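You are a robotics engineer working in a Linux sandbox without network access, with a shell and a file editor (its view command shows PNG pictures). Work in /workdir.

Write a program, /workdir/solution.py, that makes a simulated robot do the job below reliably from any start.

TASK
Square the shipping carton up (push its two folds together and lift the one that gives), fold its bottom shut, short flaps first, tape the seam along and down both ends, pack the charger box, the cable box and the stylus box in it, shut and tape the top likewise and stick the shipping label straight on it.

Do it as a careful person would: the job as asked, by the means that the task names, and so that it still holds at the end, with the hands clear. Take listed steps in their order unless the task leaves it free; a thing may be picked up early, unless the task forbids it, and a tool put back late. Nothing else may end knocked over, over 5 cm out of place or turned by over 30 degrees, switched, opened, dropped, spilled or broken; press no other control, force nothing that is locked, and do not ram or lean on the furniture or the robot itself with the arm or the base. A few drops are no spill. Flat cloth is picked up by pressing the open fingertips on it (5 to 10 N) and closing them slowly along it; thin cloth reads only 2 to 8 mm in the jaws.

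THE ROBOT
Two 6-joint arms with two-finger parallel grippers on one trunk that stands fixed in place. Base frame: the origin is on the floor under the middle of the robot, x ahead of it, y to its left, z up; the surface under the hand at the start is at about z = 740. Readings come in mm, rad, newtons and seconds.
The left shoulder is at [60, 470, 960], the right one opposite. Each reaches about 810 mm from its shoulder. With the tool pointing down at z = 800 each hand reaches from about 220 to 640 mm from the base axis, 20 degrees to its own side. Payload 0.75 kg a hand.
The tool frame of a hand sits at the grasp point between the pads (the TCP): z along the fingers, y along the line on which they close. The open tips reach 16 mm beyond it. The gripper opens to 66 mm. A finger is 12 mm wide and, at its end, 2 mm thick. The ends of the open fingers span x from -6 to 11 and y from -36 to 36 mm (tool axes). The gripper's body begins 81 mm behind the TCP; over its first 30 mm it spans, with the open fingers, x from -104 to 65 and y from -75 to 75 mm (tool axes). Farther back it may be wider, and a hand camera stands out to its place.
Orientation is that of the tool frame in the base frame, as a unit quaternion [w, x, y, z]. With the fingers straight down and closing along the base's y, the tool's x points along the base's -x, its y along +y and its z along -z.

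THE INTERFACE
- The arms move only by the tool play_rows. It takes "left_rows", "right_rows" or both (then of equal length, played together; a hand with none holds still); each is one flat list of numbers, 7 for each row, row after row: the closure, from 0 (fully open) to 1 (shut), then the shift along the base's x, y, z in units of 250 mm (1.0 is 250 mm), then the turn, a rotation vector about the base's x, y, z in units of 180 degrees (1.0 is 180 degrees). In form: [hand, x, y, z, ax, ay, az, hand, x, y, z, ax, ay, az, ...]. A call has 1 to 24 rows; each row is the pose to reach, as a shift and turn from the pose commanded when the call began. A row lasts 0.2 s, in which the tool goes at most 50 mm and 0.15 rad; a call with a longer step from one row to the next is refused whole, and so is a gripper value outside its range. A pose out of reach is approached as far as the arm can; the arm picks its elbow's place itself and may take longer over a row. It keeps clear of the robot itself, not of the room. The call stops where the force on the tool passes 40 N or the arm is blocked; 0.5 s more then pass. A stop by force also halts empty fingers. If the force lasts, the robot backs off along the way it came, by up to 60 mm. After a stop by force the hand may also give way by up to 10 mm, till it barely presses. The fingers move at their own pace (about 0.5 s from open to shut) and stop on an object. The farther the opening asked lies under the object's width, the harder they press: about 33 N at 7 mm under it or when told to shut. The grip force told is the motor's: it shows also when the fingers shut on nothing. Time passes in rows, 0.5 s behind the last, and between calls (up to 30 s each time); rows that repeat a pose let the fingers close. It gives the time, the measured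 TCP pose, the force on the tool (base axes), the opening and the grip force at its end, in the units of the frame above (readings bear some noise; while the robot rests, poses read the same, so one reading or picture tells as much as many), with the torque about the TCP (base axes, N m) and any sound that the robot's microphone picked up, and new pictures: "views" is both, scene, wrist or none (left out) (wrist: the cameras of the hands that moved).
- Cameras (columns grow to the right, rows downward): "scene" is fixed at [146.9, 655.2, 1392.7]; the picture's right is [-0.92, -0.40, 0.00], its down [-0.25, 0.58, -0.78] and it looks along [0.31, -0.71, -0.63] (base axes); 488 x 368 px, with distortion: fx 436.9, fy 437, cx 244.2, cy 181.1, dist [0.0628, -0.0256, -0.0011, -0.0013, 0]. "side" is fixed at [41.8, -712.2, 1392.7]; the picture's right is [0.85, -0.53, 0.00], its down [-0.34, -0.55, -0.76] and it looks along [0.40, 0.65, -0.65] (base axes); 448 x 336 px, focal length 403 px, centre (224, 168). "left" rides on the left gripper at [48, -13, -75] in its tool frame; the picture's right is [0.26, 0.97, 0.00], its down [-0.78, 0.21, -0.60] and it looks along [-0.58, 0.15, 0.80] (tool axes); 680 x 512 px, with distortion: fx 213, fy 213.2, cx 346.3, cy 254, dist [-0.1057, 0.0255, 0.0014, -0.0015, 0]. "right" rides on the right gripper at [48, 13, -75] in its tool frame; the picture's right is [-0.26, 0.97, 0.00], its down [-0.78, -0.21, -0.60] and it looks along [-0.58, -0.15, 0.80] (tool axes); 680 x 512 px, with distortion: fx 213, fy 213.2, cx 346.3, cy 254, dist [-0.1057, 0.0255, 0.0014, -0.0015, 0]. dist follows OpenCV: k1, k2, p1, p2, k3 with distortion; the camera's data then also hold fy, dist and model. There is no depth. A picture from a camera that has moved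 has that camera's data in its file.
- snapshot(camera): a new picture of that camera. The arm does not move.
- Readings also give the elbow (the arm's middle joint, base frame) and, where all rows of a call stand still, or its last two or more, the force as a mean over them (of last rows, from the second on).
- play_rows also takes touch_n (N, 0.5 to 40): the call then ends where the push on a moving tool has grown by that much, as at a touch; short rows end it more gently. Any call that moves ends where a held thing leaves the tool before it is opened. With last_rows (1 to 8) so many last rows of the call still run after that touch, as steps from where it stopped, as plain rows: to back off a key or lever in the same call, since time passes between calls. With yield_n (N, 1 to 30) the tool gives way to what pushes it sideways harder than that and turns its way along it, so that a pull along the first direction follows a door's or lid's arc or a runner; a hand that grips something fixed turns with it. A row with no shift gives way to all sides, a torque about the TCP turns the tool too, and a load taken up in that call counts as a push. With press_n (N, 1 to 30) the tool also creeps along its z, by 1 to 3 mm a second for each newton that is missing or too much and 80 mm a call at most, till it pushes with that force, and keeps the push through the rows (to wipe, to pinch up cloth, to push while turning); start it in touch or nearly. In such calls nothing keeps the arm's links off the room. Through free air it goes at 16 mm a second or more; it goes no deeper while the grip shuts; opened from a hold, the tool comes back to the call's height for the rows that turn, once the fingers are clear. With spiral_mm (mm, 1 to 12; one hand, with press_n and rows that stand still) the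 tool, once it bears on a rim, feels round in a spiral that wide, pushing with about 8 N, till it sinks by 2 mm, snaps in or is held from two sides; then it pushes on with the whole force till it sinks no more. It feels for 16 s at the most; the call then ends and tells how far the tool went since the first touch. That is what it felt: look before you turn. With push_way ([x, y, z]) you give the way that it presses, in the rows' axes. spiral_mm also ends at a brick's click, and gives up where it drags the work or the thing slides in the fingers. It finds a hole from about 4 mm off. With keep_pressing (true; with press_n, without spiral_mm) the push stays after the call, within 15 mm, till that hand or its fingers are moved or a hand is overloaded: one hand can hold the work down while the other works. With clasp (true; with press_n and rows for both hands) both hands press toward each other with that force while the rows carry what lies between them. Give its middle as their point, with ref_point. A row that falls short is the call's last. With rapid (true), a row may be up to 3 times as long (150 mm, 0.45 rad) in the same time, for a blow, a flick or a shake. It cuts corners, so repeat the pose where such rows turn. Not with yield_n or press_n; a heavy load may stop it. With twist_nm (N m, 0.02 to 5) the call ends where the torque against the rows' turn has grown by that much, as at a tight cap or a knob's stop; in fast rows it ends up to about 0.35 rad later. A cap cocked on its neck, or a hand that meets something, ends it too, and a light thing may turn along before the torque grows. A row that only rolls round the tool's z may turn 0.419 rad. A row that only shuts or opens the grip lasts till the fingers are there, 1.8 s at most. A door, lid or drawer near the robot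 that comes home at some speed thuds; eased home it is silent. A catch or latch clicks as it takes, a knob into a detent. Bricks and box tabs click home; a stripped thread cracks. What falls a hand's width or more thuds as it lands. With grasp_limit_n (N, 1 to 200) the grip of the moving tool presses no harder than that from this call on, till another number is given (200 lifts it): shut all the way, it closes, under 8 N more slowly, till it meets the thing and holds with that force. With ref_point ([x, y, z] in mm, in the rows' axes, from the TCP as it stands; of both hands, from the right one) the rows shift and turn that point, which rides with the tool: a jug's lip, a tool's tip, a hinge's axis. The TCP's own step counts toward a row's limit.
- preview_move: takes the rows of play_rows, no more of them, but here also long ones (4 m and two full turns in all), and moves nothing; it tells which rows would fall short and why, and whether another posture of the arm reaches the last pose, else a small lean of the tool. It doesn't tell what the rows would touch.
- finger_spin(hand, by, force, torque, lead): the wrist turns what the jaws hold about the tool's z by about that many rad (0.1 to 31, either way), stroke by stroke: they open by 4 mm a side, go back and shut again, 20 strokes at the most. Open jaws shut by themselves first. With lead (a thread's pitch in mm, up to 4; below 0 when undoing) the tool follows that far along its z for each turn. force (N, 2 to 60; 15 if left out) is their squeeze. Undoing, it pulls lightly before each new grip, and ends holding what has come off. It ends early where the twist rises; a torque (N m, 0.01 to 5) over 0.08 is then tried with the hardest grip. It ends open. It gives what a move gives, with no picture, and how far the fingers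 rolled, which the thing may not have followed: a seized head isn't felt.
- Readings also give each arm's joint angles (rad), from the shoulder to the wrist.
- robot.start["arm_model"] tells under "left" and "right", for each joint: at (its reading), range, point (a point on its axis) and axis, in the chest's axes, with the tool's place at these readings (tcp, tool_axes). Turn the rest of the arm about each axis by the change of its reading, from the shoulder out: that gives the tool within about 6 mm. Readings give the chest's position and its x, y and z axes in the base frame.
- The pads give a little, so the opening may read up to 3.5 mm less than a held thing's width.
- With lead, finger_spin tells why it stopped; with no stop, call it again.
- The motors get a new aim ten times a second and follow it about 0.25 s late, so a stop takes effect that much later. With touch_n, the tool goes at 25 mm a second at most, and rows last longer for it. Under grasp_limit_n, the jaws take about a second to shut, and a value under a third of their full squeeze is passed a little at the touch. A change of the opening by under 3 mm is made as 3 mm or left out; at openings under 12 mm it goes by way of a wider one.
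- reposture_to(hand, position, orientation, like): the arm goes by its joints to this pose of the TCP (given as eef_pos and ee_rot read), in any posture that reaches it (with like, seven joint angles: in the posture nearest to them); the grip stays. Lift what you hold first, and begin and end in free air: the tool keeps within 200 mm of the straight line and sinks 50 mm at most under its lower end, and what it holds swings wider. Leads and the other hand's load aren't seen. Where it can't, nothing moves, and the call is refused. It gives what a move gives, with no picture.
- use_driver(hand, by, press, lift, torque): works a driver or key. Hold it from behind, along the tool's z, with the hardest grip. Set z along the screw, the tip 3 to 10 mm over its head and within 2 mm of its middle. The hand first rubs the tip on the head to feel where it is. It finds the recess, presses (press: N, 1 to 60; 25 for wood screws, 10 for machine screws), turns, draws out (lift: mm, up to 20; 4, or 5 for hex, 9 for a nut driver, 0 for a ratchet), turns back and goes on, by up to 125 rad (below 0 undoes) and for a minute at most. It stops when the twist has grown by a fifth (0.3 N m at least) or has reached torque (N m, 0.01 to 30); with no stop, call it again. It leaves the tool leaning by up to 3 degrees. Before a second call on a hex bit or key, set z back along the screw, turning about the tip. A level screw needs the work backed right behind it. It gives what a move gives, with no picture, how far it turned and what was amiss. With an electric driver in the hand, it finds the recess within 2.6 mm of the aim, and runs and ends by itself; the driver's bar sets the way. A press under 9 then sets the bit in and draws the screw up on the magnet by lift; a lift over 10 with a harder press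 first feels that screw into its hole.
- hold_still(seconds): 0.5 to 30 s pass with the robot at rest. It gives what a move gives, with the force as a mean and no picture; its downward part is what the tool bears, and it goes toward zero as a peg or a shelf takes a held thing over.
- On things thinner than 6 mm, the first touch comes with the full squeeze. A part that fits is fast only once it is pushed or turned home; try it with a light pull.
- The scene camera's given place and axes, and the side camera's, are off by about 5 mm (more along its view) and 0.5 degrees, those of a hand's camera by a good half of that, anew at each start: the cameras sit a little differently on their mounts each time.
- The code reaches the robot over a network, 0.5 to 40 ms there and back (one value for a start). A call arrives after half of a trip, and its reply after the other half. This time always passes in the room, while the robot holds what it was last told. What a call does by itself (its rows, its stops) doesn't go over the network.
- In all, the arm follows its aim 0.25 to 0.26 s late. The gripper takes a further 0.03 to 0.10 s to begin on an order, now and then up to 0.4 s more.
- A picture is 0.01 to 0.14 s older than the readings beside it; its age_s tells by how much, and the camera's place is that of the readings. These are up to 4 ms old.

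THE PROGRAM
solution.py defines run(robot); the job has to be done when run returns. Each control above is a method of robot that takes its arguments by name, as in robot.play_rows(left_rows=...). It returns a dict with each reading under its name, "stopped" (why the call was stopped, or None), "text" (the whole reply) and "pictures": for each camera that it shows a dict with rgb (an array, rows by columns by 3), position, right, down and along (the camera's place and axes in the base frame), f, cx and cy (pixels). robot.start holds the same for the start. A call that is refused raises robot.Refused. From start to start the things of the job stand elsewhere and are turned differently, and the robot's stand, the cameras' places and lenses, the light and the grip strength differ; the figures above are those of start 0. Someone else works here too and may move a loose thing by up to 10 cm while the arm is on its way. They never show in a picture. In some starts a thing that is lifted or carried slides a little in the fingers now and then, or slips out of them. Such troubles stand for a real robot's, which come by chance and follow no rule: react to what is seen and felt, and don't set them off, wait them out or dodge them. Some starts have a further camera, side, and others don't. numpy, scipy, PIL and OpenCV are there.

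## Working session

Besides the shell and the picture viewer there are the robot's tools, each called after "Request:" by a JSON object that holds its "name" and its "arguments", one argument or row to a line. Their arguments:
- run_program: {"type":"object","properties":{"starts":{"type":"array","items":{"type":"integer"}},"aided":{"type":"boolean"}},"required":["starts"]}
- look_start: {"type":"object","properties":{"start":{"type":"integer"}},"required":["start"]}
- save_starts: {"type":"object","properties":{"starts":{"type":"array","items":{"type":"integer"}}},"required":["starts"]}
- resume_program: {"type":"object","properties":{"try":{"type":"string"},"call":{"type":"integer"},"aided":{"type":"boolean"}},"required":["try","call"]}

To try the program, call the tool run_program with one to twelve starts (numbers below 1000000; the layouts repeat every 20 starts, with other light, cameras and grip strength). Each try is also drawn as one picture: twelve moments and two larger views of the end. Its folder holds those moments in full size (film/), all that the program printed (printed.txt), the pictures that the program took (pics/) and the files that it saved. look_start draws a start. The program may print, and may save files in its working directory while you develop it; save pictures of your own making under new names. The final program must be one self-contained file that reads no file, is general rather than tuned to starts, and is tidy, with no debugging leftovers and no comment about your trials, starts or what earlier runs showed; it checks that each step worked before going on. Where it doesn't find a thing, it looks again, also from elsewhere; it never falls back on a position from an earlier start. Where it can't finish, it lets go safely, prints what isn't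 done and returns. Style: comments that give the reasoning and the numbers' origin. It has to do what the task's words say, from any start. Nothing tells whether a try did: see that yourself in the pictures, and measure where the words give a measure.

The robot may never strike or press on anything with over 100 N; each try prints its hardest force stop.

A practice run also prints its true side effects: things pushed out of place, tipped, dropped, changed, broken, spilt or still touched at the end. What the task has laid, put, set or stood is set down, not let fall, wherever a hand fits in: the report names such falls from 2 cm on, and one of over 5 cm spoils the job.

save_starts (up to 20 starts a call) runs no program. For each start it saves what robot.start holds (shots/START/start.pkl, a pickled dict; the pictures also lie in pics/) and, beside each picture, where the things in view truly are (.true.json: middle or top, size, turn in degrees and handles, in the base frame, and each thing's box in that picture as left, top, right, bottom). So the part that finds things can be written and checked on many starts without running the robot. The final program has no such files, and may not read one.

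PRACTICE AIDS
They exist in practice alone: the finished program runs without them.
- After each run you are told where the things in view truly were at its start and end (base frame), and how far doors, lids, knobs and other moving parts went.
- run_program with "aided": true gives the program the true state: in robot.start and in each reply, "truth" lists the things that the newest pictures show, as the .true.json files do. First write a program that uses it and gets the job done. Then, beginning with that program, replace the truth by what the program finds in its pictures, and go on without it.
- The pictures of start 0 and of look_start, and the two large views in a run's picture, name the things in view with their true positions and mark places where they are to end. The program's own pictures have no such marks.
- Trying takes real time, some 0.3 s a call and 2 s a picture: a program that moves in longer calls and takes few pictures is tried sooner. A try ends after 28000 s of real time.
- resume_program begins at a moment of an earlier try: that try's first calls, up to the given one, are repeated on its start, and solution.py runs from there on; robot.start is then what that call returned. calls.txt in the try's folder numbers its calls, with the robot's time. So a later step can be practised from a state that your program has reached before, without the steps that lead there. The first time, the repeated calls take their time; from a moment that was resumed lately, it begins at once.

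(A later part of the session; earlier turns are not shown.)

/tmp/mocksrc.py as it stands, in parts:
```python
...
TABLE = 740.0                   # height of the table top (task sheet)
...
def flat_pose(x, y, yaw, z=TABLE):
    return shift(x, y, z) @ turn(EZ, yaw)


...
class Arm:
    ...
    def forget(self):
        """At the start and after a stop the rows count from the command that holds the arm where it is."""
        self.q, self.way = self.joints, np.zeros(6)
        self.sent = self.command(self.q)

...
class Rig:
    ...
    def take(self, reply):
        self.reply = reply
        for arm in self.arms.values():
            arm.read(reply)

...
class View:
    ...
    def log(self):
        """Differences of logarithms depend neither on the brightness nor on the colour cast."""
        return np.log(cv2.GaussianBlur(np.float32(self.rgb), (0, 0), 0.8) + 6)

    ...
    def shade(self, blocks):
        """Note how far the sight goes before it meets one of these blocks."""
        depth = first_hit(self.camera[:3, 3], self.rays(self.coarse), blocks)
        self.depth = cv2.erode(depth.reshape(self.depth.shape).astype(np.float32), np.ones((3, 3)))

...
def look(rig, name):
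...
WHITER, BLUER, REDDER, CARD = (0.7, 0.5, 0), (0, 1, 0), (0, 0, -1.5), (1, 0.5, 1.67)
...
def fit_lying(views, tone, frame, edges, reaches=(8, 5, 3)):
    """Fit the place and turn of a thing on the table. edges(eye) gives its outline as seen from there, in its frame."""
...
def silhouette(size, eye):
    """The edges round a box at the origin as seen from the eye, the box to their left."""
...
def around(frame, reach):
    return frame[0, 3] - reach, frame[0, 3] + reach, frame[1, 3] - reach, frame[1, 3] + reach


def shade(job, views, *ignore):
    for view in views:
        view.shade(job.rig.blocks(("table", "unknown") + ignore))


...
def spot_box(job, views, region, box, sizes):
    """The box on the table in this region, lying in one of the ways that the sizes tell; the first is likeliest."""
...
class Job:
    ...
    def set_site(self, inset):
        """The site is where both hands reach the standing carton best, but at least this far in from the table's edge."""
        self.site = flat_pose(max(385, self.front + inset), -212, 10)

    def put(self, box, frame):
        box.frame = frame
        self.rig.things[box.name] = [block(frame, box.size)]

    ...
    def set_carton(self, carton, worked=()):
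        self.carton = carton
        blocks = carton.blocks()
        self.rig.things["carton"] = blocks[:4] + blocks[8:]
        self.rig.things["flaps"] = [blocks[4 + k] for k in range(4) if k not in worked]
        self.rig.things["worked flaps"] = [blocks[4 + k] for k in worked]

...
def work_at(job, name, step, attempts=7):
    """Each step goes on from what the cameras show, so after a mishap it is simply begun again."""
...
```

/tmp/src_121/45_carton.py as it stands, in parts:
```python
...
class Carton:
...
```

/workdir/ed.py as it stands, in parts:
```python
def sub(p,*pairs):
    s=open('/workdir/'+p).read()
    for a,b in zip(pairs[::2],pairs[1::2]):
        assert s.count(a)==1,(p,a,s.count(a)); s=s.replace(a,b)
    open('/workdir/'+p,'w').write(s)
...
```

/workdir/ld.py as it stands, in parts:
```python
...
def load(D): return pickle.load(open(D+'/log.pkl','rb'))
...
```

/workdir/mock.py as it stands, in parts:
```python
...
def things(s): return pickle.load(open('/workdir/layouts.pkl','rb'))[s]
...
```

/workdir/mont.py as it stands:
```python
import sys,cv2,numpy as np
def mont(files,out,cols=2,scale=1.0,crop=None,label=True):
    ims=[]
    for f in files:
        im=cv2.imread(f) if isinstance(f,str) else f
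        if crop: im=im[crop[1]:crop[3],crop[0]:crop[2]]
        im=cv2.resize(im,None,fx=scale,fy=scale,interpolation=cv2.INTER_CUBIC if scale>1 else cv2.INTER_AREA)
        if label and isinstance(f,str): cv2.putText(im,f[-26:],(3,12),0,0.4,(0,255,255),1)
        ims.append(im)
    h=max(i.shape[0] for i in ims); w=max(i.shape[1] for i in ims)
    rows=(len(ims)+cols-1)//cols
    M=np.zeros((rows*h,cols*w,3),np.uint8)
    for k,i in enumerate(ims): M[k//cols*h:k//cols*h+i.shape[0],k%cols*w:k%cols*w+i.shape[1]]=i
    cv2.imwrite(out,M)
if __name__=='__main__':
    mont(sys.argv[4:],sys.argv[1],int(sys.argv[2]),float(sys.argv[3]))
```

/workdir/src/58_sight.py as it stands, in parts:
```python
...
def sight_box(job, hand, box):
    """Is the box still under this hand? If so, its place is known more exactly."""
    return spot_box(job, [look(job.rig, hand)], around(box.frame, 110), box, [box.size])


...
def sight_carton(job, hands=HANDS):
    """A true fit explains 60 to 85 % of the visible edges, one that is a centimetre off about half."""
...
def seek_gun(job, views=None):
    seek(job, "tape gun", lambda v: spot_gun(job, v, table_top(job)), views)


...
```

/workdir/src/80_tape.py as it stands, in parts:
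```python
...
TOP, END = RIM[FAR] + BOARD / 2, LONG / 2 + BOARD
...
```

View /workdir/v/a.png

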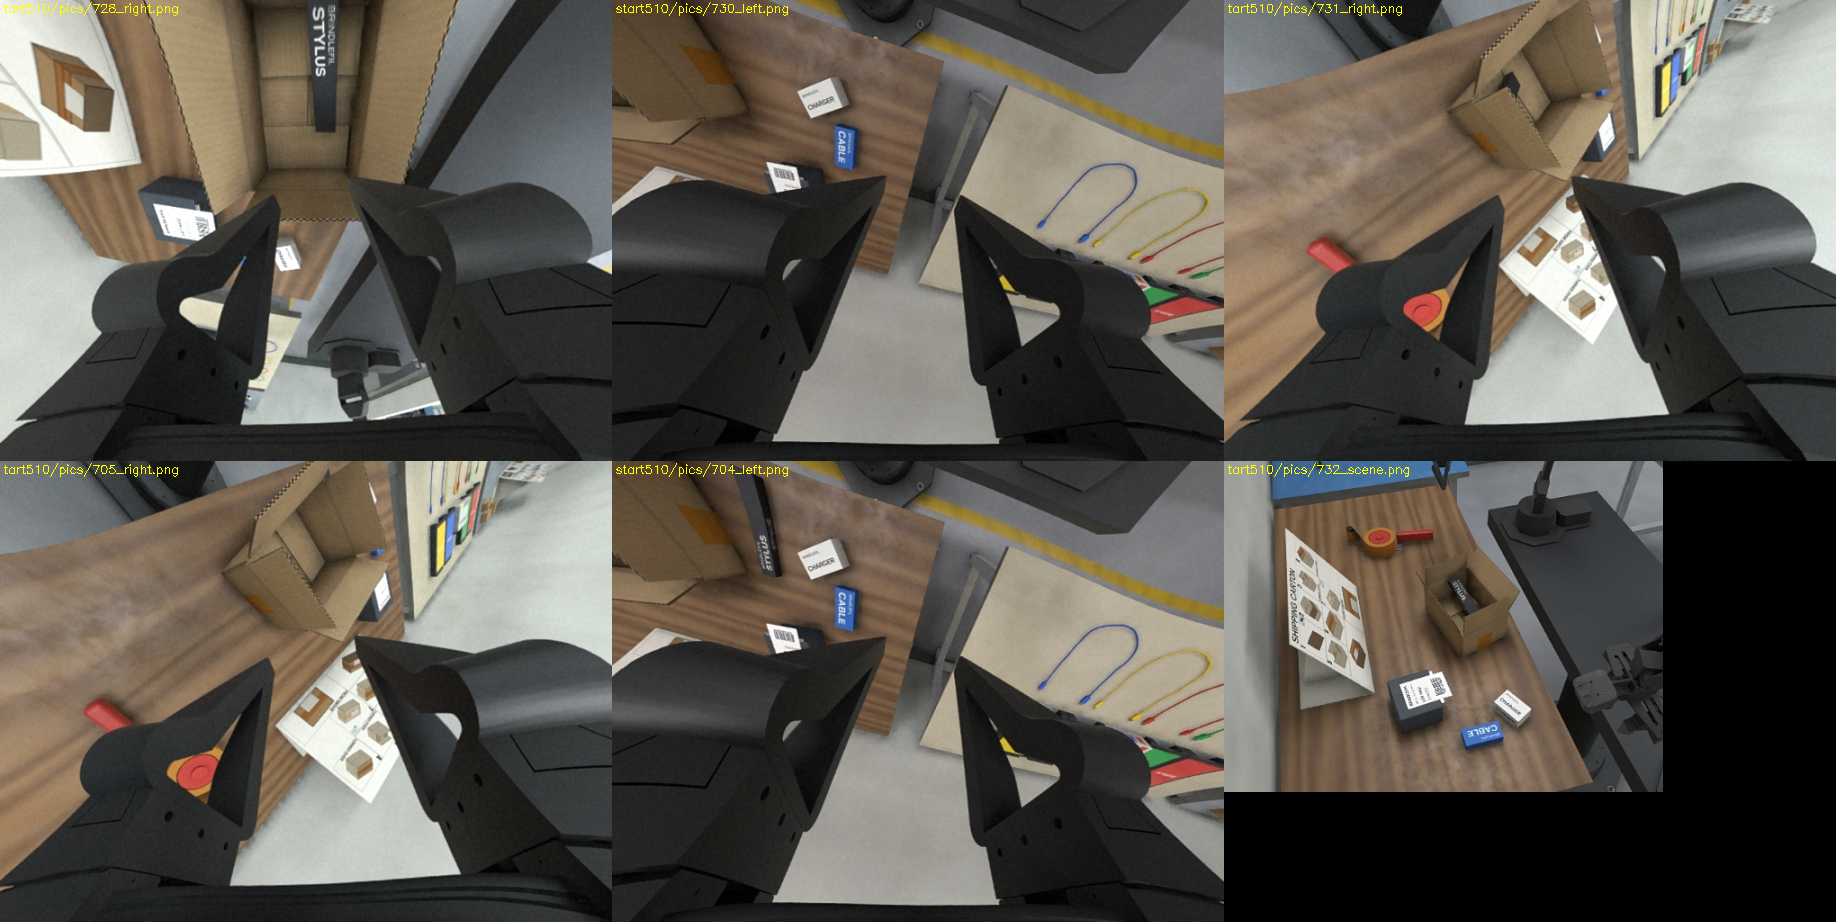

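```bash
cd /workdir; cat > /tmp/e3.py <<'E'
import sys; sys.path.insert(0,'/workdir')
from ed import sub
sub('src/58_sight.py','''    """Is the box still under this hand? If so, its place is known more exactly."""
    return spot_box(job, [look(job.rig, hand)], around(box.frame, 110), box, [box.size])
''','''    """Is the box still under this hand? If so, its place is known more exactly. It is first tried where it lay;
    had it been slid lengthwise, its sides alone would explain 60 % of the edges at most."""
    views = [look(job.rig, hand)]
    shade(job, views, box.name)
    frame, share = fit_lying(views, BLUER, box.frame, lambda eye: silhouette(box.size, eye))
    print('   in place share %.2f' % share)
    if share > 0.65:
        job.put(box, frame)
    return share > 0.65 or spot_box(job, views, around(box.frame, 110), box, [box.size])
''')
E
python3 /tmp/e3.py
cat > exp/m125.py <<'E'

_restore=restore
def restore(g,S):
    job=_restore(g,S)
    g.take(g.robot.start)
    for a in g.arms.values(): a.forget(); a.opening=66.
    job.set_site(98)
    c=Carton(flat_pose(385,-212,10,TABLE+TOP+75),0); c.flaps[0]=90; c.flaps[1]=0; c.taped=True; job.set_carton(c)
    g.things.pop('gun')
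    sight_carton(job); seek_gun(job)
    work_at(job,'gun',tidy_gun,2)
    S['step']=11
    return job
E
cat src/45_carton.py | head -50; awk '$1>=440 && $1<=500' runs/122_start519/calls.txt | awk '{printf "%s:%s:%s ",$1,$2,substr($4,1,1)}'
```

```text
# ----------------------------------------------------------------- the carton
# Its frame: origin in its middle, y along the seams toward its left end, z toward the flaps that
# are worked on. The sizes are measured on the flat carton; the walls are hinged at their inner faces.

LONG, WIDE, BOARD, FLAP = 220.0, 150.0, 3.5, 76.0
FAR, LEFT, NEAR, RIGHT = range(4)
RIM = (50.5, 47.0, 50.5, 47.0)          # the flaps' creases, from the middle
STANDING = RIM[FAR] + FLAP               # the middle's height while it stands on its open flaps
SPAN = (LONG, WIDE, LONG, WIDE)
UPPER_FLAPS, LOWER_FLAPS = 0, 1


class Carton:
    def __init__(self, frame, skew=0.0):
        self.frame = frame
        self.skew = skew                 # degrees by which the end walls stand off square
        self.flaps = np.zeros((2, 4))    # degrees by which each flap is folded in
        self.taped = False               # tape holds the upper flaps shut

    @property
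    def stands(self):
        return self.frame[2, 2] > 0.7

    @property
    def turned(self):
        """It has been turned over: its shut bottom is the lower end."""
        return self.flaps[LOWER_FLAPS].min() > 80

    def moved_to(self, frame, skew=None):
        other = Carton(frame, self.skew if skew is None else skew)
        other.flaps, other.taped = self.flaps.copy(), self.taped
        return other

    def wall(self, side):
        """A wall's frame: origin in the middle of the board, x outward, z as the carton's."""
        s = np.radians(self.skew)
        place = (shift(0, LONG / 2, 0) @ turn(EZ, 90 + self.skew) if side % 2
                 else shift(WIDE / 2 * np.cos(s), WIDE / 2 * np.sin(s), 0))
        return self.frame @ turn(EZ, 180 * (side // 2)) @ place @ shift(BOARD / 2, 0, 0)

    def flap(self, side, end=UPPER_FLAPS, angle=None):
        """A flap's frame: origin in the middle of its crease, x out of its outer face, z toward its edge."""
        angle = self.flaps[end, side] if angle is None else angle
        return self.wall(side) @ turn(EX, 180 * end) @ shift(0, 0, RIM[side]) @ turn(EY, -angle)

    def panels(self):
        """Middle and size of each wall and flap."""
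        return [(self.wall(k), (BOARD, SPAN[k], 2 * RIM[k])) for k in range(4)] + [
440:806.9:p 441:811.5:p 442:812.8:p 443:814.4:p 444:815.7:p 445:818.1:p 446:821.6:p 447:822.3:p 448:822.3:s 449:823.2:p 450:823.2:s 451:824.0:p 452:824.0:s 453:825.6:p 454:829.2:p 455:829.2:s 456:830.2:p 457:835.5:p 458:836.2:p 459:837.2:p 460:837.2:s 461:838.0:p 462:838.0:s 463:839.2:p 464:840.0:p 465:841.5:p 466:844.4:p 467:846.7:p 468:848.4:p 469:852.8:p 470:857.1:p 471:858.4:p 472:859.7:p 473:861.0:p 474:863.0:p 475:864.0:p 476:865.1:p 477:866.2:p 478:866.9:p 479:867.6:p 480:871.9:p 481:873.8:p 482:873.8:s 483:875.5:p 484:875.5:s 485:879.3:p 486:879.3:s 487:882.7:p 488:888.0:p 489:890.1:p 490:890.1:s 491:891.5:p 492:891.5:s 493:894.5:p 494:894.5:s 495:900.0:p 496:903.4:p 497:903.4:s 498:903.4:s 499:908.8:p 500:912.6:p 
```

```bash
cd /workdir; MORE=exp/m125.py ./go 12 runs/124_start519/state_74.pkl
```

```text
(no output)
```

Request:
{"name": "resume_program", "arguments": {
  "try": "122_start519",
  "call": 496,
  "aided": true
}}

```text
start 519: the program ran to its end; ended at 1096 s after 104 calls; force stops 0; side effects: none; picture: runs/125_start519/film.png
truly, at the start (base frame, mm): shipping carton middle [401.0, -132.0, 742.0], turned -90.0 degrees; charger box middle [370.0, 62.0, 758.0], turned -165.0 degrees; shipping carton inside top [357.0, -132.0, 818.0], turned -90.0 degrees; cable box middle [375.0, 262.0, 752.0], turned -33.0 degrees; stylus box middle [257.0, 96.0, 751.0], turned -95.0 degrees; shipping label middle [523.0, 117.0, 815.0], turned -60.0 degrees; shipping carton left wall middle [401.0, -97.0, 748.0], turned to 2.0 degrees (shut 90.0, open 0.0); shipping carton front bottom flap middle [312.0, -132.0, 742.0], turned to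 0.0 degrees (shut 90.0, open 0.0); shipping carton left bottom flap middle [316.0, -97.0, 748.0], turned to 0.0 degrees (shut 90.0, open 0.0); shipping carton back wall middle [402.0, -282.0, 751.0], turned to 178.0 degrees (shut 90.0, open 0.0); shipping carton back bottom flap middle [313.0, -282.0, 751.0], turned to 0.0 degrees (shut 90.0, open 0.0); shipping carton front top flap middle [490.0, -132.0, 742.0], turned to 0.0 degrees (shut 90.0, open 0.0); shipping carton left top flap middle [486.0, -97.0, 748.0], turned to 0.0 degrees (shut 90.0, open 0.0); label feeder middle [545.0, 130.0, 777.0], turned -60.0 degrees; shipping carton back top flap middle [490.0, -282.0, 751.0], turned to 0.0 degrees (shut 90.0, open 0.0); leaflet middle [636.0, -259.0, 873.0], turned -92.0 degrees
truly, at the end (base frame, mm): shipping carton middle [310.0, -205.0, 866.0], turned -85.0 degrees; charger box middle [264.0, 263.0, 758.0], turned -90.0 degrees; shipping carton inside top [387.0, -199.0, 911.0], turned -85.0 degrees; cable box middle [375.0, 262.0, 752.0], turned -33.0 degrees; stylus box middle [311.0, 163.0, 751.0], turned 1.0 degrees; shipping label middle [523.0, 117.0, 815.0], turned -60.0 degrees; shipping carton right bottom flap middle [394.0, -276.0, 910.0], turned to 94.3 degrees (shut 90.0, open 0.0); shipping carton front bottom flap middle [348.0, -202.0, 917.0], turned to 90.4 degrees (shut 90.0, open 0.0); shipping carton right wall middle [396.0, -314.0, 866.0], turned to 87.6 degrees (shut 90.0, open 0.0); shipping carton back bottom flap middle [426.0, -202.0, 917.0], turned to 90.4 degrees (shut 90.0, open 0.0); shipping carton left bottom flap middle [380.0, -129.0, 911.0], turned to 92.9 degrees (shut 90.0, open 0.0); shipping carton back wall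 middle [464.0, -199.0, 866.0], turned to 92.4 degrees (shut 90.0, open 0.0); shipping carton right top flap middle [395.0, -314.0, 782.0], turned to 0.0 degrees (shut 90.0, open 0.0); shipping carton front top flap middle [311.0, -205.0, 778.0], turned to 1.4 degrees (shut 90.0, open 0.0); shipping carton left wall middle [378.0, -91.0, 866.0], turned to 87.6 degrees (shut 90.0, open 0.0); shipping carton back top flap middle [463.0, -199.0, 778.0], turned to 1.2 degrees (shut 90.0, open 0.0)
truly, parts that move: shipping carton left wall turns from 90 (shut) to 0 (open) degrees: 2 at the start, 2 to 135 on the way, 87.6 at the end; shipping carton front bottom flap turns from 90 (shut) to 0 (open) degrees: 0 at the start, 0 to 90.4 on the way, 90.4 at the end; shipping carton left bottom flap turns from 90 (shut) to 0 (open) degrees: 0 at the start, 0 to 153.5 on the way, 92.9 at the end; shipping carton back wall turns from 90 (shut) to 0 (open) degrees: 178 at the start, 45 to 178 on the way, 92.4 at the end; shipping carton back bottom flap turns from 90 (shut) to 0 (open) degrees: 0 at the start, -1.8 to 90.4 on the way, 90.4 at the end; shipping carton front top flap turns from 90 (shut) to 0 (open) degrees: 0 at the start, 0 to 5.6 on the way, 1.4 at the end; shipping carton left top flap turns from 90 (shut) to 0 (open) degrees: 0 at the start, 0 to 0 on the way, -0 at the end; shipping carton back top flap turns from 90 (shut) to 0 (open) degrees: 0 at the start, -0.9 to 5.9 on the way, 1.2 at the end
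```

```bash
cd /workdir; cut -c1-200 runs/125_start519/out.txt; ls runs/125_start519/pics | grep right.png | tr '\n' ' '; python3 mont.py v/a.png 6 0.42 $(ls runs/125_start519/pics/*right.png | tail -18); MORE=exp/m125.py ./go 12 runs/124_start500/state_72.pkl
```

```text
   carton share 0.73
#6 sight_carton [ 378. -205.  867.] y4 err [-9 -3  1  0  0 -1] skew -2 (-2) [90 90 90 90] ([90 93 90 94])
   gun share 0.51
#25 seek_gun err -11 -2 -1.1
   gun share 0.48
#43 seek_gun err -12 -2 -1.9
   approach right 3 of 10 gap 90 [-0.9  0.1  2.2  0.5  0.7  1.8]
   gun share 0.61
#72 seek_gun err -11 -3 0.3
   approach right 0 of 2 gap 134 [-0.7  0.3  1.9  0.   1.  -0.6]
   gun share 0.81
#78 sight_gun err -14 -5 -0.5
   gun share 0.86
#82 sight_gun err -14 -5 -0.2
   hold share 0.82
#92 sight_hold lean 45.4 (45.6) handle [ 9. -0. 14.] roller err [ -3.  -5. -10.]
   gun share 0.77
#101 sight_gun err -12 -6 0.1
== 11 clearing the hands
   cpu 0 t 1096 saved at 177
552_right.png 557_right.png 559_right.png 561_right.png 575_right.png 577_right.png 579_right.png 604_right.png 606_right.png 608_right.png 627_right.png 631_right.png 641_right.png 650_right.png 
```

View /workdir/v/a.png

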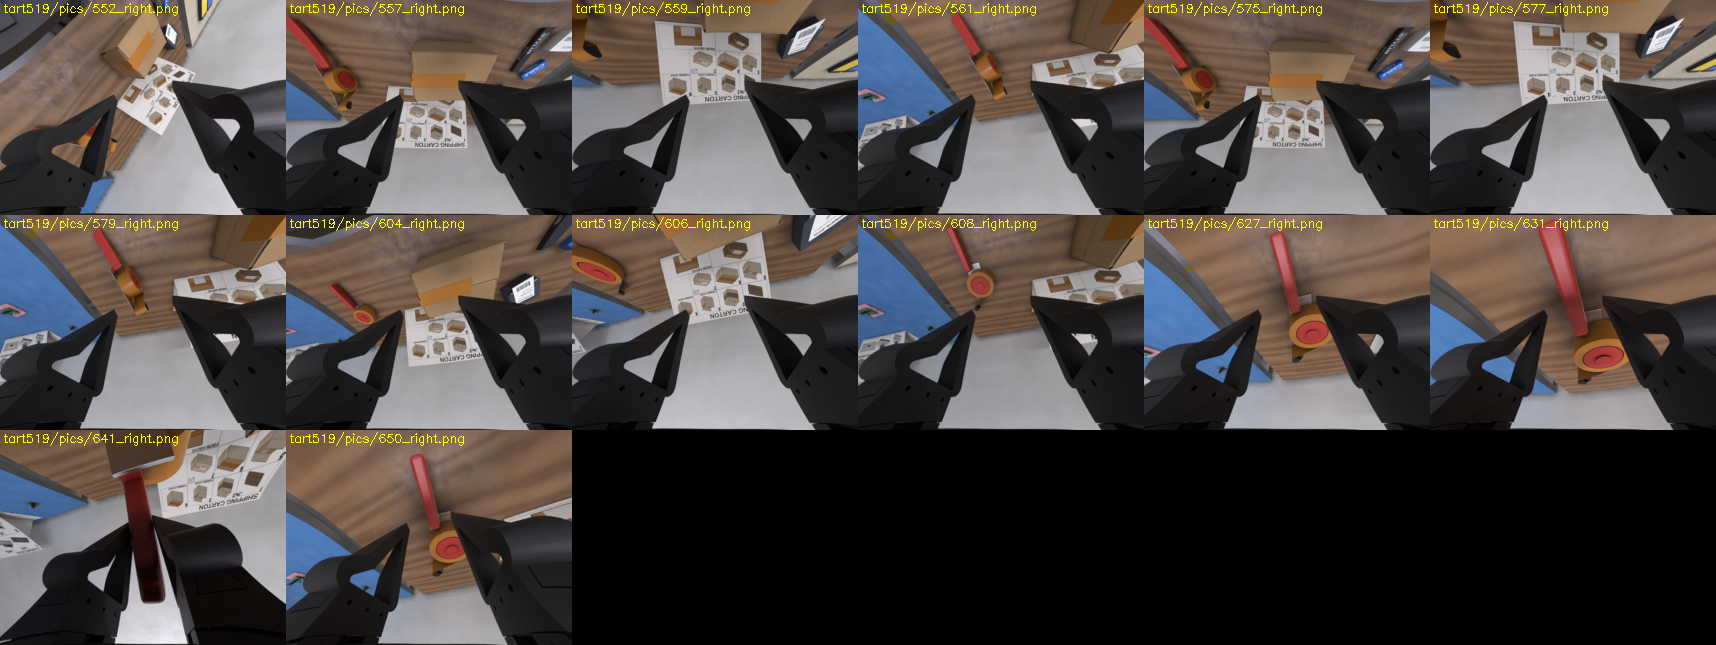

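```bash
cd /workdir; (nice -n 19 python3 mock.py > /tmp/mock_all.txt 2>&1 &) ; echo started
```

```text
started
```

Request:
{"name": "resume_program", "arguments": {
  "try": "122_start500",
  "call": 471,
  "aided": true
}}

```text
start 500: the program ran to its end; ended at 1247 s after 240 calls; force stops 0; side effects: none; picture: runs/126_start500/film.png
truly, at the start (base frame, mm): shipping carton middle [375.0, -110.0, 742.0], turned -92.0 degrees; charger box middle [419.0, 226.0, 758.0], turned 76.0 degrees; shipping carton inside top [331.0, -108.0, 818.0], turned -92.0 degrees; cable box middle [403.0, 78.0, 752.0], turned -49.0 degrees; stylus box middle [281.0, 178.0, 751.0], turned -80.0 degrees; shipping label middle [585.0, 111.0, 815.0], turned -67.0 degrees; shipping carton left bottom flap middle [292.0, -72.0, 748.0], turned to 0.0 degrees (shut 90.0, open 0.0); shipping carton front bottom flap middle [287.0, -107.0, 742.0], turned to 0.0 degrees (shut 90.0, open 0.0); shipping carton left wall middle [377.0, -75.0, 748.0], turned to 2.0 degrees (shut 90.0, open 0.0); label feeder middle [609.0, 121.0, 777.0], turned -67.0 degrees; shipping carton back bottom flap middle [281.0, -257.0, 751.0], turned to 0.0 degrees (shut 90.0, open 0.0); shipping carton back wall middle [369.0, -260.0, 751.0], turned to 178.0 degrees (shut 90.0, open 0.0); shipping carton left top flap middle [461.0, -78.0, 748.0], turned to 0.0 degrees (shut 90.0, open 0.0); shipping carton front top flap middle [464.0, -114.0, 742.0], turned to 0.0 degrees (shut 90.0, open 0.0); shipping carton back top flap middle [458.0, -263.0, 751.0], turned to 0.0 degrees (shut 90.0, open 0.0)
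truly, at the end (base frame, mm): shipping carton middle [444.0, -194.0, 866.0], turned 104.0 degrees; charger box middle [419.0, 226.0, 758.0], turned 76.0 degrees; shipping carton inside top [370.0, -212.0, 911.0], turned 104.0 degrees; cable box middle [430.0, 323.0, 752.0], turned -1.0 degrees; stylus box middle [329.0, 264.0, 751.0], turned -89.0 degrees; shipping label middle [585.0, 111.0, 815.0], turned -67.0 degrees; shipping carton left bottom flap middle [388.0, -281.0, 911.0], turned to 93.0 degrees (shut 90.0, open 0.0); shipping carton back bottom flap middle [331.0, -216.0, 917.0], turned to 90.4 degrees (shut 90.0, open 0.0); shipping carton left wall middle [396.0, -318.0, 866.0], turned to 87.6 degrees (shut 90.0, open 0.0); shipping carton front bottom flap middle [407.0, -203.0, 917.0], turned to 90.4 degrees (shut 90.0, open 0.0); shipping carton back wall middle [294.0, -225.0, 866.0], turned to 92.4 degrees (shut 90.0, open 0.0); shipping carton right bottom flap middle [350.0, -138.0, 910.0], turned to 94.1 degrees (shut 90.0, open 0.0); shipping carton left top flap middle [396.0, -318.0, 782.0], turned to -0.0 degrees (shut 90.0, open 0.0); shipping carton back top flap middle [294.0, -225.0, 778.0], turned to 0.5 degrees (shut 90.0, open 0.0); shipping carton right wall middle [342.0, -101.0, 866.0], turned to 87.6 degrees (shut 90.0, open 0.0); shipping carton front top flap middle [444.0, -194.0, 778.0], turned to 0.6 degrees (shut 90.0, open 0.0)
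truly, parts that move: shipping carton left bottom flap turns from 90 (shut) to 0 (open) degrees: 0 at the start, 0 to 153.6 on the way, 93 at the end; shipping carton front bottom flap turns from 90 (shut) to 0 (open) degrees: 0 at the start, 0 to 90.4 on the way, 90.4 at the end; shipping carton left wall turns from 90 (shut) to 0 (open) degrees: 2 at the start, 2 to 135 on the way, 87.6 at the end; shipping carton back bottom flap turns from 90 (shut) to 0 (open) degrees: 0 at the start, -1.9 to 90.4 on the way, 90.4 at the end; shipping carton back wall turns from 90 (shut) to 0 (open) degrees: 178 at the start, 45 to 178 on the way, 92.4 at the end; shipping carton left top flap turns from 90 (shut) to 0 (open) degrees: 0 at the start, 0 to 0 on the way, -0 at the end; shipping carton front top flap turns from 90 (shut) to 0 (open) degrees: 0 at the start, 0 to 4.2 on the way, 0.6 at the end; shipping carton back top flap turns from 90 (shut) to 0 (open) degrees: 0 at the start, 0 to 5.8 on the way, 0.5 at the end
```

```bash
cd /workdir; cut -c1-220 runs/126_start500/out.txt; cat /tmp/mock_all.txt | cut -c1-200; python3 mont.py v/a.png 7 0.38 $(ls runs/126_start500/pics/*right.png | tail -35)
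```

```text
   carton share 0.81
#6 sight_carton [ 373. -213.  867.] y14 err [  4  -3   1   0   0 179] skew -2 (-2) [90 90 90 90] ([90 93 90 94])
  #12 SLID red tape gun [549.0, -545.0, 769.0] 20.0 -> [622.0, -397.0, 768.0] -100.0 since -1
   gun share 0.56
#25 seek_gun err 7 10 2.0
   gun share 0.51
#43 seek_gun err 7 6 1.1
   approach right 17 of 27 gap -3 [ 0.3  0.6  1.4 -0.3  0.7 -0.9]
   gun share 0.36
#48 sight_gun err 8 -9 -5.2
   gun share 0.01
#53 sight_gun err 8 -9 -5.2
   hold share 0.84
#65 sight_hold lean 53.3 (53.0) handle [-6.  1.  8.] roller err [ 0. -5.  2.]
  #68 STOP stopped in row 23 (right hand): the held thing left the tool; the commanded pose is now the measured one
Trouble with gun: a move was stopped (stopped in row 23 (right hand): the held thing left the tool; the commanded pose is now the measured one).
#68 TROUBLE Failed('a move was stopped (stopped in row 23 (right hand): the held thing left the tool; the commanded pose is now the measured one)') work_at:2780 tidy_gun:2327 return_gun:2316 move:474
#68  l[ 312  371 1126] e[0 0 0] F[2 0 4] w66 r[ 545 -570  895] e[0 1 1] F[ 9 -3  2] w0 C [ 444 -194  866] y104 t90 wall 87,87? b:93,94?,90,90 t:0,0?,0,0
   gun share 0.16
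   gun share 0.19
   gun share 0.05
   carton share 0.79
#132 sight_carton [ 373. -213.  867.] y14 err [  4  -3   1   0   0 179] skew -3 (-2) [90 90 90 90] ([90 93 90 94])
   gun share 0.15
   gun share 0.18
   gun share 0.04
Trouble with gun: the tape gun is not found.
#184 TROUBLE Failed('the tape gun is not found') work_at:2780 tidy_gun:2326 take_gun:2258 g:2933 seek_gun:1438 seek:1327
#184  l[ 313  370 1117] e[-1  0  0] F[ 7 -5  6] w66 r[ 312 -383 1112] e[-4 -2 -2] F[4 1 1] w14 C [ 444 -194  866] y104 t90 wall 87,87 b:93,94,90,90 t:0,0?,0,0
   gun share 0.06
   gun share 0.18
   gun share 0.04
== 11 clearing the hands
   cpu 0 t 1244 saved at 311
0 14s ok ["standing it up 8 right ['stand_up:1911', 'robot']"]
1 13s ok ["squaring the carton 6 left ['clear_away:1667', 'put_aside:1656', 'carry:1612', 'robot']", "standing it up 8 right ['stand_up:1911', 'robot']"]
2 23s ok ["standing it up 8 right ['stand_up:1911', 'robot']"]
3 15s ok []
4 16s ok ["squaring the carton 7 left ['clear_away:1667', 'put_aside:1656', 'carry:1612', 'robot']", "standing it up 8 right ['stand_up:1911', 'robot']"]
5 20s ok []
6 20s ok []
7 24s ok ["standing it up 7 right ['stand_up:1911', 'robot']"]
8 27s ok ["standing it up 8 right ['stand_up:1911', 'robot']", "packing 2 left ['pack:1710', 'put_aside:1656', 'carry:1612', 'robot']"]
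9 33s ok ["standing it up 8 right ['stand_up:1911', 'robot']"]
10 27s ok []
11 19s ok ["squaring the carton 1 left ['square:2733', 'open_up:1886', 'robot']", "labelling 6 left ['stick_label:2586', 'lay_label:2571', 'robot']"]
12 22s ok ["standing it up 8 right ['stand_up:1911', 'robot']"]
13 15s ok []
14 27s ok ["standing it up 8 right ['stand_up:1911', 'robot']"]
15 22s ok ["standing it up 8 right ['stand_up:1911', 'robot']", "labelling 3 left ['stick_label:2586', 'lay_label:2571', 'robot']"]
16 15s ok []
17 30s ok ["standing it up 5 right ['stand_up:1910', 'robot']"]
18 13s ok []
19 21s ok ["standing it up 8 right ['stand_up:1911', 'robot']", "packing 8 right ['pack:1710', 'carry:1612', 'robot']"]
```

View /workdir/v/a.png

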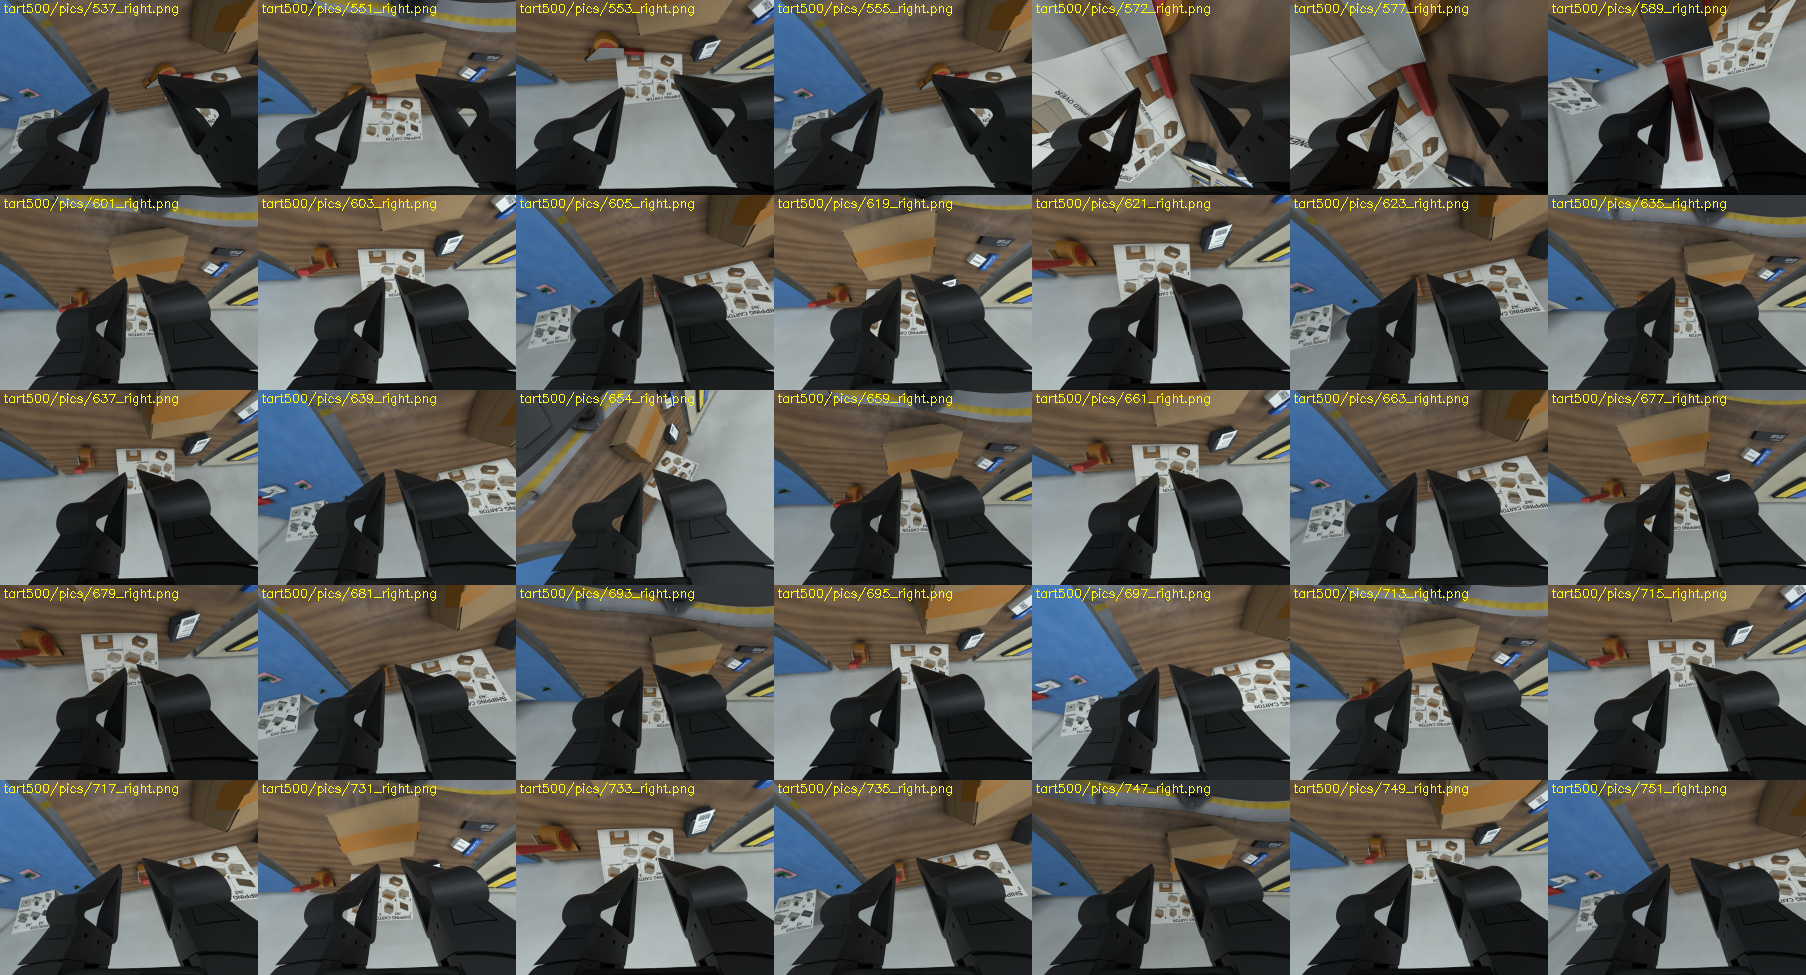

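```bash
cd /workdir; grep -H "held thing left" runs/1{09,1[0-9],2[0-2]}_*/printed.txt | grep -i -E "tap" | cut -c1-130; grep -h -E "TROUBLE.*held thing.*(return_gun|take_gun|lay_strip)" runs/*/out.txt -H | sed -E 's/Failed.*stopped in (row [0-9]+).*one\).\)/\1/' | cut -c1-200; awk '$1>=425 && $1<=458' runs/122_start500/calls.txt | awk '{printf "%s:%s:%s ",$1,$2,substr($4,1,1)}'; echo; awk '$1>=405 && $1<=426' runs/122_start500/calls.txt | awk '{printf "%s:%s:%s ",$1,$2,substr($4,1,1)}'; python3 - <<'E'
import pickle
L=pickle.load(open('/workdir/runs/126_start500/log.pkl','rb'))
for d in L:
    if 56<=d['n']<=72:
        g=[t for t in d.get('truth') or [] if t['name']=='red tape gun']
        print(d['n'],d['call'],d.get('right_eef_pos'),d.get('right_opening'),d.get('right_finger_force'),d.get('right_force'),d.get('heard'),[(t['centre'],t['handles'],t['yaw'],t['tilt']) for t in g])
for d in L[72:]:
    g=[t for t in d.get('truth') or [] if t['name']=='red tape gun']
    if g: print(g); break
E
```

```text
runs/109_start206/printed.txt:Trouble with taping the top: a move was stopped (stopped in row 9 (right hand): the held thing left 
runs/109_start206/printed.txt:Trouble with taping the top: a move was stopped (stopped in row 8 (right hand): the held thing left 
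runs/117_start404/printed.txt:Trouble with taping the top: a move was stopped (stopped in row 16 (right hand): the held thing left
runs/121_start508/printed.txt:Trouble with taping the bottom: a move was stopped (stopped in row 2 (right hand): the held thing le
runs/122_start500/printed.txt:Trouble with taping the bottom: a move was stopped (stopped in row 12 (right hand): the held thing l
runs/122_start510/printed.txt:Trouble with taping the bottom: a move was stopped (stopped in row 5 (right hand): the held thing le
runs/122_start519/printed.txt:Trouble with taping the bottom: a move was stopped (stopped in row 1 (right hand): the held thing le
runs/122_start519/printed.txt:Trouble with taping the bottom: a move was stopped (stopped in row 5 (right hand): the held thing le
runs/090_start2/out.txt:#418 TROUBLE row 15 work_at:2406 tape:2146 take_gun:1997 move:466
runs/090_start5/out.txt:#493 TROUBLE row 8 work_at:2406 tape:2146 take_gun:1997 move:466
runs/090_start5/out.txt:#547 TROUBLE row 5 work_at:2406 tape:2146 take_gun:1997 move:466
runs/091_start25/out.txt:#324 TROUBLE row 9 work_at:2448 tape:2195 lay_strip:2132 take_gun:2021 move:466
runs/091_start25/out.txt:#1341 TROUBLE row 10 work_at:2448 tape:2195 lay_strip:2132 take_gun:2021 move:466
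runs/091_start25/out.txt:#1565 TROUBLE row 11 work_at:2448 tape:2195 lay_strip:2132 take_gun:2021 move:466
runs/091_start25/out.txt:#1705 TROUBLE row 17 work_at:2448 tape:2195 lay_strip:2132 take_gun:2021 move:466
runs/091_start27/out.txt:#343 TROUBLE row 19 work_at:2448 tape:2195 lay_strip:2139 down_right_end:2117 roll:2076 move:466
runs/091_start27/out.txt:#957 TROUBLE row 11 work_at:2448 tape:2195 lay_strip:2142 return_gun:2049 move:466
runs/093_start23/out.txt:#461 TROUBLE row 22 work_at:2557 tape:2269 lay_strip:2214 return_gun:2113 move:466
runs/093_start24/out.txt:#1545 TROUBLE row 10 work_at:2557 tape:2269 lay_strip:2202 take_gun:2083 move:466
runs/100_start53/out.txt:#402 TROUBLE row 9 work_at:2621 tape:2331 lay_strip:2264 take_gun:2138 move:473
runs/102_start72/out.txt:#347 TROUBLE row 17 work_at:2650 tape:2362 lay_strip:2307 return_gun:2199 move:473
runs/110_start206/out.txt:#298 TROUBLE row 8 work_at:2709 tape:2410 lay_strip:2343 take_gun:2216 move:474
runs/126_start500/out.txt:#68 TROUBLE row 23 work_at:2780 tidy_gun:2327 return_gun:2316 move:474
425:757.2:p 426:757.2:s 427:758.9:p 428:758.9:s 429:762.7:p 430:762.7:s 431:765.9:p 432:771.3:p 433:773.4:p 434:773.4:s 435:774.9:p 436:774.9:s 437:777.9:p 438:777.9:s 439:783.4:p 440:786.7:p 441:786.7:s 442:786.7:s 443:792.4:p 444:796.4:p 445:796.4:s 446:796.4:s 447:796.4:s 448:796.5:s 449:797.7:p 450:798.4:p 451:798.4:s 452:798.5:s 453:798.5:s 454:798.5:s 455:801.8:p 456:806.9:p 457:806.9:s 458:808.7:p 
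405:723.3:p 406:728.6:p 407:729.4:p 408:730.1:p 409:730.1:s 410:731.1:p 411:731.1:s 412:732.0:p 413:732.0:s 414:733.2:p 415:734.7:p 416:737.6:p 417:739.9:p 418:741.6:p 419:746.0:p 420:749.3:p 421:751.1:p 422:751.8:p 423:752.5:p 424:755.2:p 425:757.2:p 426:757.2:s 56 play_rows [647.9, -326.8, 767.1] 65.8 0.1 [-17.6, -5.4, 4.0] None [([641.0, -392.0, 768.0], [[663.0, -300.0, 761.0]], -93.0, 174)]
57 play_rows [650.2, -328.8, 767.6] 65.8 0.0 [-13.2, -4.4, 5.3] None [([639.0, -391.0, 767.0], [[662.0, -299.0, 761.0]], -93.0, 176)]
58 play_rows [654.1, -328.6, 771.9] 29.5 30.7 [-6.9, -3.0, 5.8] None [([634.0, -390.0, 769.0], [[659.0, -299.0, 763.0]], -95.0, 173)]
59 play_rows [371.0, -513.9, 1040.7] 21.8 29.6 [12.7, 0.4, -1.6] None [([371.0, -567.0, 988.0], [[372.0, -492.0, 1046.0]], -80.0, 135)]
60 play_rows [365.2, -512.9, 1048.2] 21.8 29.8 [10.7, -5.7, 1.6] None [([375.0, -500.0, 979.0], [[371.0, -518.0, 1072.0]], 2.0, 87)]
61 play_rows [365.6, -512.8, 1049.7] 21.8 20.1 [9.3, 0.3, -1.1] None [([376.0, -500.0, 980.0], [[371.0, -518.0, 1074.0]], 11.0, 87)]
62 play_rows [364.7, -512.9, 1047.7] 21.8 17.1 [9.3, -2.3, -0.3] None [([375.0, -500.0, 979.0], [[371.0, -518.0, 1072.0]], 9.0, 87)]
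63 play_rows [364.5, -512.9, 1047.5] 22.0 10.1 [8.4, -5.3, -1.3] None [([375.0, -500.0, 978.0], [[370.0, -518.0, 1072.0]], 8.0, 87)]
64 play_rows [364.4, -512.8, 1047.4] 21.8 32.5 [9.3, -3.8, -2.5] None [([375.0, -500.0, 978.0], [[370.0, -518.0, 1071.0]], 8.0, 87)]
65 snapshot None None None None None [([375.0, -500.0, 978.0], [[370.0, -518.0, 1071.0]], 8.0, 87)]
66 play_rows [631.7, -530.6, 999.1] 21.8 32.8 [-13.6, 5.5, -0.9] None [([655.0, -505.0, 930.0], [[627.0, -534.0, 1016.0]], 21.0, 67)]
67 play_rows [636.0, -531.4, 1007.1] 21.8 32.4 [-11.3, 4.7, -1.7] None [([661.0, -505.0, 939.0], [[631.0, -535.0, 1024.0]], 20.0, 66)]
68 play_rows [543.7, -560.7, 894.8] 0.0 25.5 [8.7, -3.3, 2.1] None [([669.0, -577.0, 827.0], [[620.0, -572.0, 908.0]], -6.0, 90)]
69 snapshot None None None None None [([669.0, -577.0, 827.0], [[620.0, -572.0, 908.0]], -6.0, 90)]
70 play_rows [543.2, -561.6, 894.2] 14.0 0.1 [-5.4, 2.7, -1.3] None [([669.0, -577.0, 827.0], [[620.0, -572.0, 908.0]], -6.0, 90)]
71 play_rows [512.1, -572.6, 937.3] 14.0 0.0 [11.2, -4.6, -3.2] None [([669.0, -577.0, 827.0], [[620.0, -572.0, 908.0]], -6.0, 90)]
72 play_rows [511.2, -573.7, 986.7] 14.0 0.0 [0.6, 0.4, -8.3] None [([669.0, -577.0, 827.0], [[620.0, -572.0, 908.0]], -6.0, 90)]
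[{'name': 'red tape gun', 'centre': [669.0, -577.0, 827.0], 'size': [307.0, 125.0, 58.0], 'yaw': -6.0, 'tilt': 90, 'foot_top_z': [671.0, 983.0], 'handles': [[620.0, -572.0, 908.0]]}]
```

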